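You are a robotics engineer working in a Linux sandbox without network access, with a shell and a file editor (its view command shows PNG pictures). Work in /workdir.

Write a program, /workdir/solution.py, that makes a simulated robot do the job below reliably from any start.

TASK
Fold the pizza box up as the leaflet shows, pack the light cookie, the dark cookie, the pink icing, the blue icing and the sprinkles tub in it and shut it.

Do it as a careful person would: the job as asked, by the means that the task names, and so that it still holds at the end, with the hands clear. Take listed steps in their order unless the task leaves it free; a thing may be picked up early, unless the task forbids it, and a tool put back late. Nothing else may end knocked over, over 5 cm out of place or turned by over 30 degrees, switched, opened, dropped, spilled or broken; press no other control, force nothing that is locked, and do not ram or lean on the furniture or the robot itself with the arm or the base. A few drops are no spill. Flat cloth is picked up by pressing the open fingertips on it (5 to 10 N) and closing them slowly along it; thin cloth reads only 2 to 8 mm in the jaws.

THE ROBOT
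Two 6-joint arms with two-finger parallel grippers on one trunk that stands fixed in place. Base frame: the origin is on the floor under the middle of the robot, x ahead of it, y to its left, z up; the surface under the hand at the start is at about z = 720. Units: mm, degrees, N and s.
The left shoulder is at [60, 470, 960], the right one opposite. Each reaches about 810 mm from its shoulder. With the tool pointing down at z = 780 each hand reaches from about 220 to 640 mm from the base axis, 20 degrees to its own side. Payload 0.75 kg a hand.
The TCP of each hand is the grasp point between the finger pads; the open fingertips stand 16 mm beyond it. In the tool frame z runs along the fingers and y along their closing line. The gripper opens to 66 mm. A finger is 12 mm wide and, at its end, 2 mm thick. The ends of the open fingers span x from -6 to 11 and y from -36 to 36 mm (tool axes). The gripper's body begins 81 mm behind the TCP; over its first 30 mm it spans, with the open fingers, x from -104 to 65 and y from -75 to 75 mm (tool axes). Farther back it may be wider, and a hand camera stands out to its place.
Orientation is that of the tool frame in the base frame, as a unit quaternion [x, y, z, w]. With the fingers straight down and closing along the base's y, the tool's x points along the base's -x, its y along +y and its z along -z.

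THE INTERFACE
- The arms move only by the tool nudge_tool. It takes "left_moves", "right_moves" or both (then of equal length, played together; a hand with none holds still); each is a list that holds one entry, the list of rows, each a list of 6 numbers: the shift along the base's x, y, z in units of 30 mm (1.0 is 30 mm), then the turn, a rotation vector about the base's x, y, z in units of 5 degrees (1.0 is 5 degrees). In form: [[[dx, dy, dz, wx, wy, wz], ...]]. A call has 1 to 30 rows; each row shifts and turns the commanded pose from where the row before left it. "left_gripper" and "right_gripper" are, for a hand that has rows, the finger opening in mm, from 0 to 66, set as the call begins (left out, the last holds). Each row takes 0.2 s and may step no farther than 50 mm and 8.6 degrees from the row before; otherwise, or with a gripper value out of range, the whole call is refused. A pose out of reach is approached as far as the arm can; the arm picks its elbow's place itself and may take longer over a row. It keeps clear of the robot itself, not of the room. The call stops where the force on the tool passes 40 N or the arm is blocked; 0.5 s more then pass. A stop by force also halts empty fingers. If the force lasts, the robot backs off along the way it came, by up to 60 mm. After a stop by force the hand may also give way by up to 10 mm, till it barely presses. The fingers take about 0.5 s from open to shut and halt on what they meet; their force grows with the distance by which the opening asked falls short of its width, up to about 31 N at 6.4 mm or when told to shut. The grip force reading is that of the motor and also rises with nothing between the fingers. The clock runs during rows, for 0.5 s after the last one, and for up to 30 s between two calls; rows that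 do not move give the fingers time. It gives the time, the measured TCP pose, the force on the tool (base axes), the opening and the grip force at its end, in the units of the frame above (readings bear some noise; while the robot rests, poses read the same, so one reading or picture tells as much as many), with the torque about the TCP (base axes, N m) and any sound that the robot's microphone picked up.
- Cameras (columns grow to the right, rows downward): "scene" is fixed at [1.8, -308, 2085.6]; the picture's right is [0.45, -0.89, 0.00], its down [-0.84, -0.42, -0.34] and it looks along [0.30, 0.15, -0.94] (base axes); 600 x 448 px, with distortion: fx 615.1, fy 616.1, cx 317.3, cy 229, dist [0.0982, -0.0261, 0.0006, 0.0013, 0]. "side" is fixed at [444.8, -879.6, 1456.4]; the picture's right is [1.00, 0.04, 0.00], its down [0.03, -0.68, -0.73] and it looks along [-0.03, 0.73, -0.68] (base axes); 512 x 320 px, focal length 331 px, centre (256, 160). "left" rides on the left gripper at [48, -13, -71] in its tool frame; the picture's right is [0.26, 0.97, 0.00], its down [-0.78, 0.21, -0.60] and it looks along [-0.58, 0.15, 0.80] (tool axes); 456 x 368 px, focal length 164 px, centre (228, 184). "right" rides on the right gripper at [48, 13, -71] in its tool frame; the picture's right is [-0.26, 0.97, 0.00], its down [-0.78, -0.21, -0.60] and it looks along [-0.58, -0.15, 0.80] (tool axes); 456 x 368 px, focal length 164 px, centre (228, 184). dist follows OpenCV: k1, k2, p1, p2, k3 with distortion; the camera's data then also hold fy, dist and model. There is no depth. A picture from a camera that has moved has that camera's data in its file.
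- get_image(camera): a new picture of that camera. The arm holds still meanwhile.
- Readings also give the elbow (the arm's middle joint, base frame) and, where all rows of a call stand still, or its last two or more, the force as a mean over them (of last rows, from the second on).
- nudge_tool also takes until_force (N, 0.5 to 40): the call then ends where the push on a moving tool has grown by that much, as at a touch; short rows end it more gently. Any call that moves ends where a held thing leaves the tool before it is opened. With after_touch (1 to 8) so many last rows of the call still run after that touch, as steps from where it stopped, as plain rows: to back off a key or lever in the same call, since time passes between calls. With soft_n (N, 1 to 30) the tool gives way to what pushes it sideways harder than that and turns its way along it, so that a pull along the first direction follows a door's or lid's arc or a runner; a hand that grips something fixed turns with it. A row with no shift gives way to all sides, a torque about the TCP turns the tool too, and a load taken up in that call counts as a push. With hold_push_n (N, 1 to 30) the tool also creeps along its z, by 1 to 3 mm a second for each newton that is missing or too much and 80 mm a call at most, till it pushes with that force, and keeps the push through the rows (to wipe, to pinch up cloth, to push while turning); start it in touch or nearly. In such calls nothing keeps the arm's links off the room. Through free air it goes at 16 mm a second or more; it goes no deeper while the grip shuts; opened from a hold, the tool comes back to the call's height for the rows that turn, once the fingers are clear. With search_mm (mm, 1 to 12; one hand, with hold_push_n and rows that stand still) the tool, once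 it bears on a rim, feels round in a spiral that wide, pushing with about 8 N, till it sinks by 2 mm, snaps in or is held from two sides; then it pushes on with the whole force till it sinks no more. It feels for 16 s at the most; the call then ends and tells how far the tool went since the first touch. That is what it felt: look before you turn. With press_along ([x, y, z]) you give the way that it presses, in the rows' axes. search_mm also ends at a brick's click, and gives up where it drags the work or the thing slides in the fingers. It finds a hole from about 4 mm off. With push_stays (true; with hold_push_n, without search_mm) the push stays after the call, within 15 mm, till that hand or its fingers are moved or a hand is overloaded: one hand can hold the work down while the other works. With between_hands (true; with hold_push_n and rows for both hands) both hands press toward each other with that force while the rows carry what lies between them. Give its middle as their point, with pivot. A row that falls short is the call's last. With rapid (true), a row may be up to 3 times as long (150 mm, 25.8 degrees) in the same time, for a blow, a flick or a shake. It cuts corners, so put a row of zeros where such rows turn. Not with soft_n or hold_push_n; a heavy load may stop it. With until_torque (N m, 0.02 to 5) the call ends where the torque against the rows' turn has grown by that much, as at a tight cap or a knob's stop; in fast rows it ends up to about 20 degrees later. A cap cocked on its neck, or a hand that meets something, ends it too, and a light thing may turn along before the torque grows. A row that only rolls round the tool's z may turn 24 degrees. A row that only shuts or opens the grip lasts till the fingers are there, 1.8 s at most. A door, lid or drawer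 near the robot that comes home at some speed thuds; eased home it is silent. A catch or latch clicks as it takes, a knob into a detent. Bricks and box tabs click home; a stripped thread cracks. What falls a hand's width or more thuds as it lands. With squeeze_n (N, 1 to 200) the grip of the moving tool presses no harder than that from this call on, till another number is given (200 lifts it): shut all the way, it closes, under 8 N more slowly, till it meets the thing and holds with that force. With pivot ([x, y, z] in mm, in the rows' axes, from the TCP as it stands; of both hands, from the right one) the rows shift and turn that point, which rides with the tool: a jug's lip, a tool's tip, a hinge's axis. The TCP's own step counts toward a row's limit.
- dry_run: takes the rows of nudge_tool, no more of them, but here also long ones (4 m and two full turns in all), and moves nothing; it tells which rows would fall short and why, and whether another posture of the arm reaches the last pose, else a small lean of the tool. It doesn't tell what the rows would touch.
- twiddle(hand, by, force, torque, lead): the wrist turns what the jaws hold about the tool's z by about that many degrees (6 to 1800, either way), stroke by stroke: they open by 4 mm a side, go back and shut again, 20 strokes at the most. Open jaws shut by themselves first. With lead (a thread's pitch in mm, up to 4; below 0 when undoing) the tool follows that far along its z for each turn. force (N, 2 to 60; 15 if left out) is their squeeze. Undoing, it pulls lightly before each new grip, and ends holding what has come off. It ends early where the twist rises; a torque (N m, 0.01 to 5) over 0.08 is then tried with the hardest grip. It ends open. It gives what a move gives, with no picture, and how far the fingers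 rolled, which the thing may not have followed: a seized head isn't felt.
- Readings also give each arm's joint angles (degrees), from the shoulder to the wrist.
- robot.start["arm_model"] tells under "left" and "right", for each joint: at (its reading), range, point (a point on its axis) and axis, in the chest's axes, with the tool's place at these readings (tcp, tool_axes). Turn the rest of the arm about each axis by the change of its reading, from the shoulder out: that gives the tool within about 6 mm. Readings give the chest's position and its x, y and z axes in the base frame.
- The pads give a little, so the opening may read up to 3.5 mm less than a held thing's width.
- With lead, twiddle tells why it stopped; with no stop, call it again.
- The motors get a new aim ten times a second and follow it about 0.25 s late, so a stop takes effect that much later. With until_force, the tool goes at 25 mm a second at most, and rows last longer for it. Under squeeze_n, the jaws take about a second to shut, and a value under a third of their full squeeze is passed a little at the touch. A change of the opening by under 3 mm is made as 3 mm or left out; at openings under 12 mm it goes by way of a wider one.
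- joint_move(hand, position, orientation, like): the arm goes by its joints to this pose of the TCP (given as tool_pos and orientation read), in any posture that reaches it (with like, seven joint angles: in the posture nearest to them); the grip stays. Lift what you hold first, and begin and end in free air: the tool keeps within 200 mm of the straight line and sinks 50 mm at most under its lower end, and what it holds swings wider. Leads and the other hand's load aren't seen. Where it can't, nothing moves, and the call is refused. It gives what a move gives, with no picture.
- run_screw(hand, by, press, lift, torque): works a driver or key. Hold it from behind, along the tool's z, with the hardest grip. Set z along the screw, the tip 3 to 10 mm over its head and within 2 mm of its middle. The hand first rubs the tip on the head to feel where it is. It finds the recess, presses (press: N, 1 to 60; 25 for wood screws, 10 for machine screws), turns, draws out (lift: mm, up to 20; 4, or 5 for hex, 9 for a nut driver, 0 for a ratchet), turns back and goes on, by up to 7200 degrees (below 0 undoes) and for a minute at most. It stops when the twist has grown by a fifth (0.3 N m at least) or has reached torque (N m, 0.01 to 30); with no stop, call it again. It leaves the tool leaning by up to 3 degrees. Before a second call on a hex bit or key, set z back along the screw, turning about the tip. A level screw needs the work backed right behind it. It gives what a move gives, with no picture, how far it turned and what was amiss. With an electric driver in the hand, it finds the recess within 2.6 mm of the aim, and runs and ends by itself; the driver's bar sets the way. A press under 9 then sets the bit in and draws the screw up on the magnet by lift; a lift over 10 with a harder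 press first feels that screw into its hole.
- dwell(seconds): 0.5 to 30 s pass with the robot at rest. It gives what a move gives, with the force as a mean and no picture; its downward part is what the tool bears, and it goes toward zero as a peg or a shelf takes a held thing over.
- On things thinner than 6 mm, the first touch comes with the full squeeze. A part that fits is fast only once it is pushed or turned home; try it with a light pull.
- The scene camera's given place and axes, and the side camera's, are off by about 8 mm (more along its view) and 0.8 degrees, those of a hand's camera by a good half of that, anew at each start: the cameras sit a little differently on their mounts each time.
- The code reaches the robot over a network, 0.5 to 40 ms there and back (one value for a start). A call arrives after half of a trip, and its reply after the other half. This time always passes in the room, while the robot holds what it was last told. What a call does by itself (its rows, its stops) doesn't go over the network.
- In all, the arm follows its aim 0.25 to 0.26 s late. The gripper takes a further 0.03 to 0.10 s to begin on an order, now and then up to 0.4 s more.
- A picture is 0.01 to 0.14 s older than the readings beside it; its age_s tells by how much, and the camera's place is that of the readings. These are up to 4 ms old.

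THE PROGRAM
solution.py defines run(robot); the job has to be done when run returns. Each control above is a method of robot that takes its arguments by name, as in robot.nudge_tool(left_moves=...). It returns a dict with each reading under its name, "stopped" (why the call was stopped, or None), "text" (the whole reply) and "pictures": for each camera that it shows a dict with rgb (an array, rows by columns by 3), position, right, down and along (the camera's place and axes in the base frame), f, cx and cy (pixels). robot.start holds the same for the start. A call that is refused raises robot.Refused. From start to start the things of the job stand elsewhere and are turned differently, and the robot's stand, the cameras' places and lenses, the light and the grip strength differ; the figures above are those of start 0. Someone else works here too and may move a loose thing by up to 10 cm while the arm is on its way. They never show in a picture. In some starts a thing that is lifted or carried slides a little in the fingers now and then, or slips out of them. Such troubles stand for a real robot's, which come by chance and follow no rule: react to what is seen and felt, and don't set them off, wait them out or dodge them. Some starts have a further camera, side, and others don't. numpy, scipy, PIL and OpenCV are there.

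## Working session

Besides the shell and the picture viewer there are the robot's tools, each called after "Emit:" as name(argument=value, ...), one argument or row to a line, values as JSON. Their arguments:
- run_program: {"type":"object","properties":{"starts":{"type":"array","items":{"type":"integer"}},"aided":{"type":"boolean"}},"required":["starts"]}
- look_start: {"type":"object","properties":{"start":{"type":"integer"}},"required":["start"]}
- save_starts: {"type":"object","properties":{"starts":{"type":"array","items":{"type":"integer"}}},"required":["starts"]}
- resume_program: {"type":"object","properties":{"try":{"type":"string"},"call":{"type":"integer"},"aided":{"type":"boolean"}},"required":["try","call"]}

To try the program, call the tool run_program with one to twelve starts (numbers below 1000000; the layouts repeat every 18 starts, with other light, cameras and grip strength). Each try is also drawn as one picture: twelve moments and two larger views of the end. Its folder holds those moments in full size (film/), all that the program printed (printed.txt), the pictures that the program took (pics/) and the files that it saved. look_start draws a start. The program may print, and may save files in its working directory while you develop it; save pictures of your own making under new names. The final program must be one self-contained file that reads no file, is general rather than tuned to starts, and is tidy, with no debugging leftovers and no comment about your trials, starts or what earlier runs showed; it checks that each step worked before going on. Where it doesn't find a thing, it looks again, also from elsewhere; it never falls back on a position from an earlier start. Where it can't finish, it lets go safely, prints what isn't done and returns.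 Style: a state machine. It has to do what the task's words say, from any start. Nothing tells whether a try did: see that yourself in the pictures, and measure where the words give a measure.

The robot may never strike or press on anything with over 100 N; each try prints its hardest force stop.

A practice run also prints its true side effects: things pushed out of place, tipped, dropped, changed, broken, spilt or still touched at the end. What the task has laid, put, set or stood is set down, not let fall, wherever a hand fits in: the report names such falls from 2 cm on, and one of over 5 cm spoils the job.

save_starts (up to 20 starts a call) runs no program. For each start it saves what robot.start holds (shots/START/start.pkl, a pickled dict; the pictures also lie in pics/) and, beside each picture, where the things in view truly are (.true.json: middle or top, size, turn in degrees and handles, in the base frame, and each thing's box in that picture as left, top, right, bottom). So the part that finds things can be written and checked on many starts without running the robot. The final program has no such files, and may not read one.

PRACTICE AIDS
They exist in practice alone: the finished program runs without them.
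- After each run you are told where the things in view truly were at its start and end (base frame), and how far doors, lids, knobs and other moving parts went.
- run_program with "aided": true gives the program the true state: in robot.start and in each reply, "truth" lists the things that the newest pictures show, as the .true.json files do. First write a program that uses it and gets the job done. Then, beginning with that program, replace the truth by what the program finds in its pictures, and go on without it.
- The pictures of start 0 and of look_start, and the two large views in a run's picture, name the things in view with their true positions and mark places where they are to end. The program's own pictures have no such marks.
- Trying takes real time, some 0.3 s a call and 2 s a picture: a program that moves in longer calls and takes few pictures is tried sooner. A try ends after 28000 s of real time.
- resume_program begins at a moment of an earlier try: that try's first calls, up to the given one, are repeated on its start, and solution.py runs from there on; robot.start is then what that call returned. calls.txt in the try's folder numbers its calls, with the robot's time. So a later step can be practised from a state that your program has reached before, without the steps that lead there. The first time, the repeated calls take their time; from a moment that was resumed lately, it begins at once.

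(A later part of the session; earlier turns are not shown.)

View /workdir/tmp/ends134_film.png

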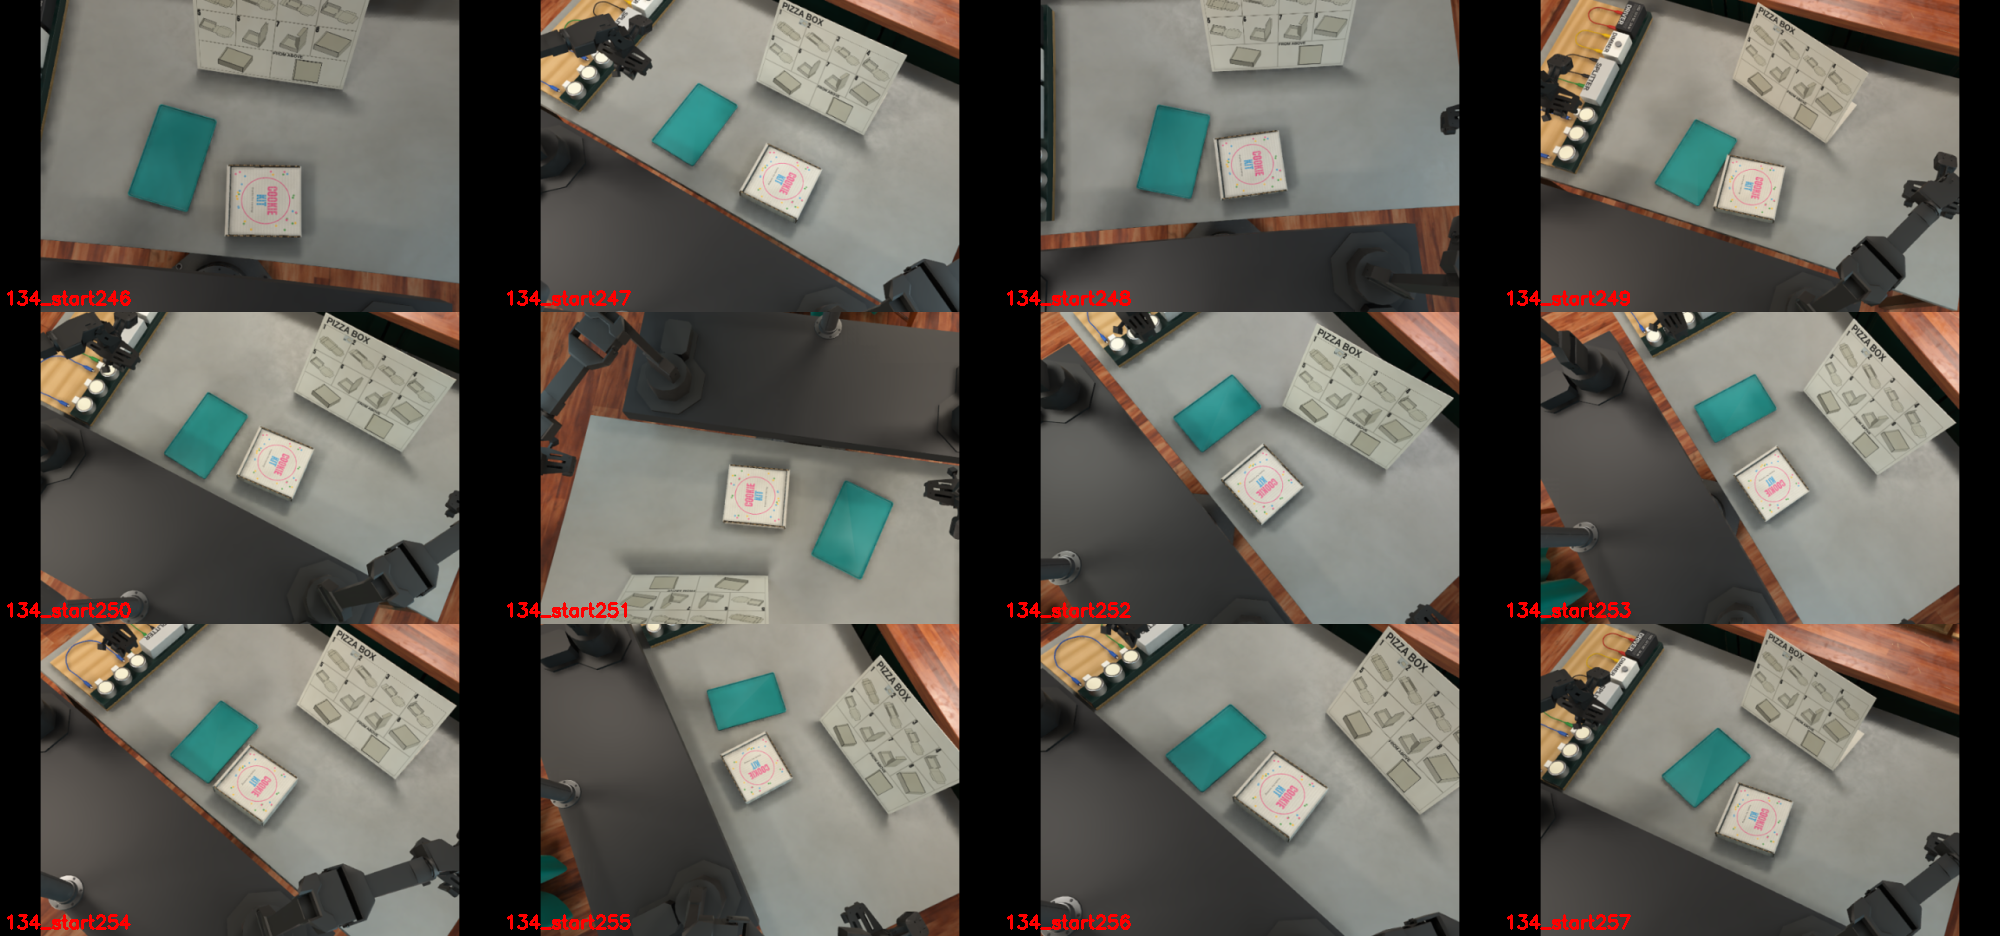

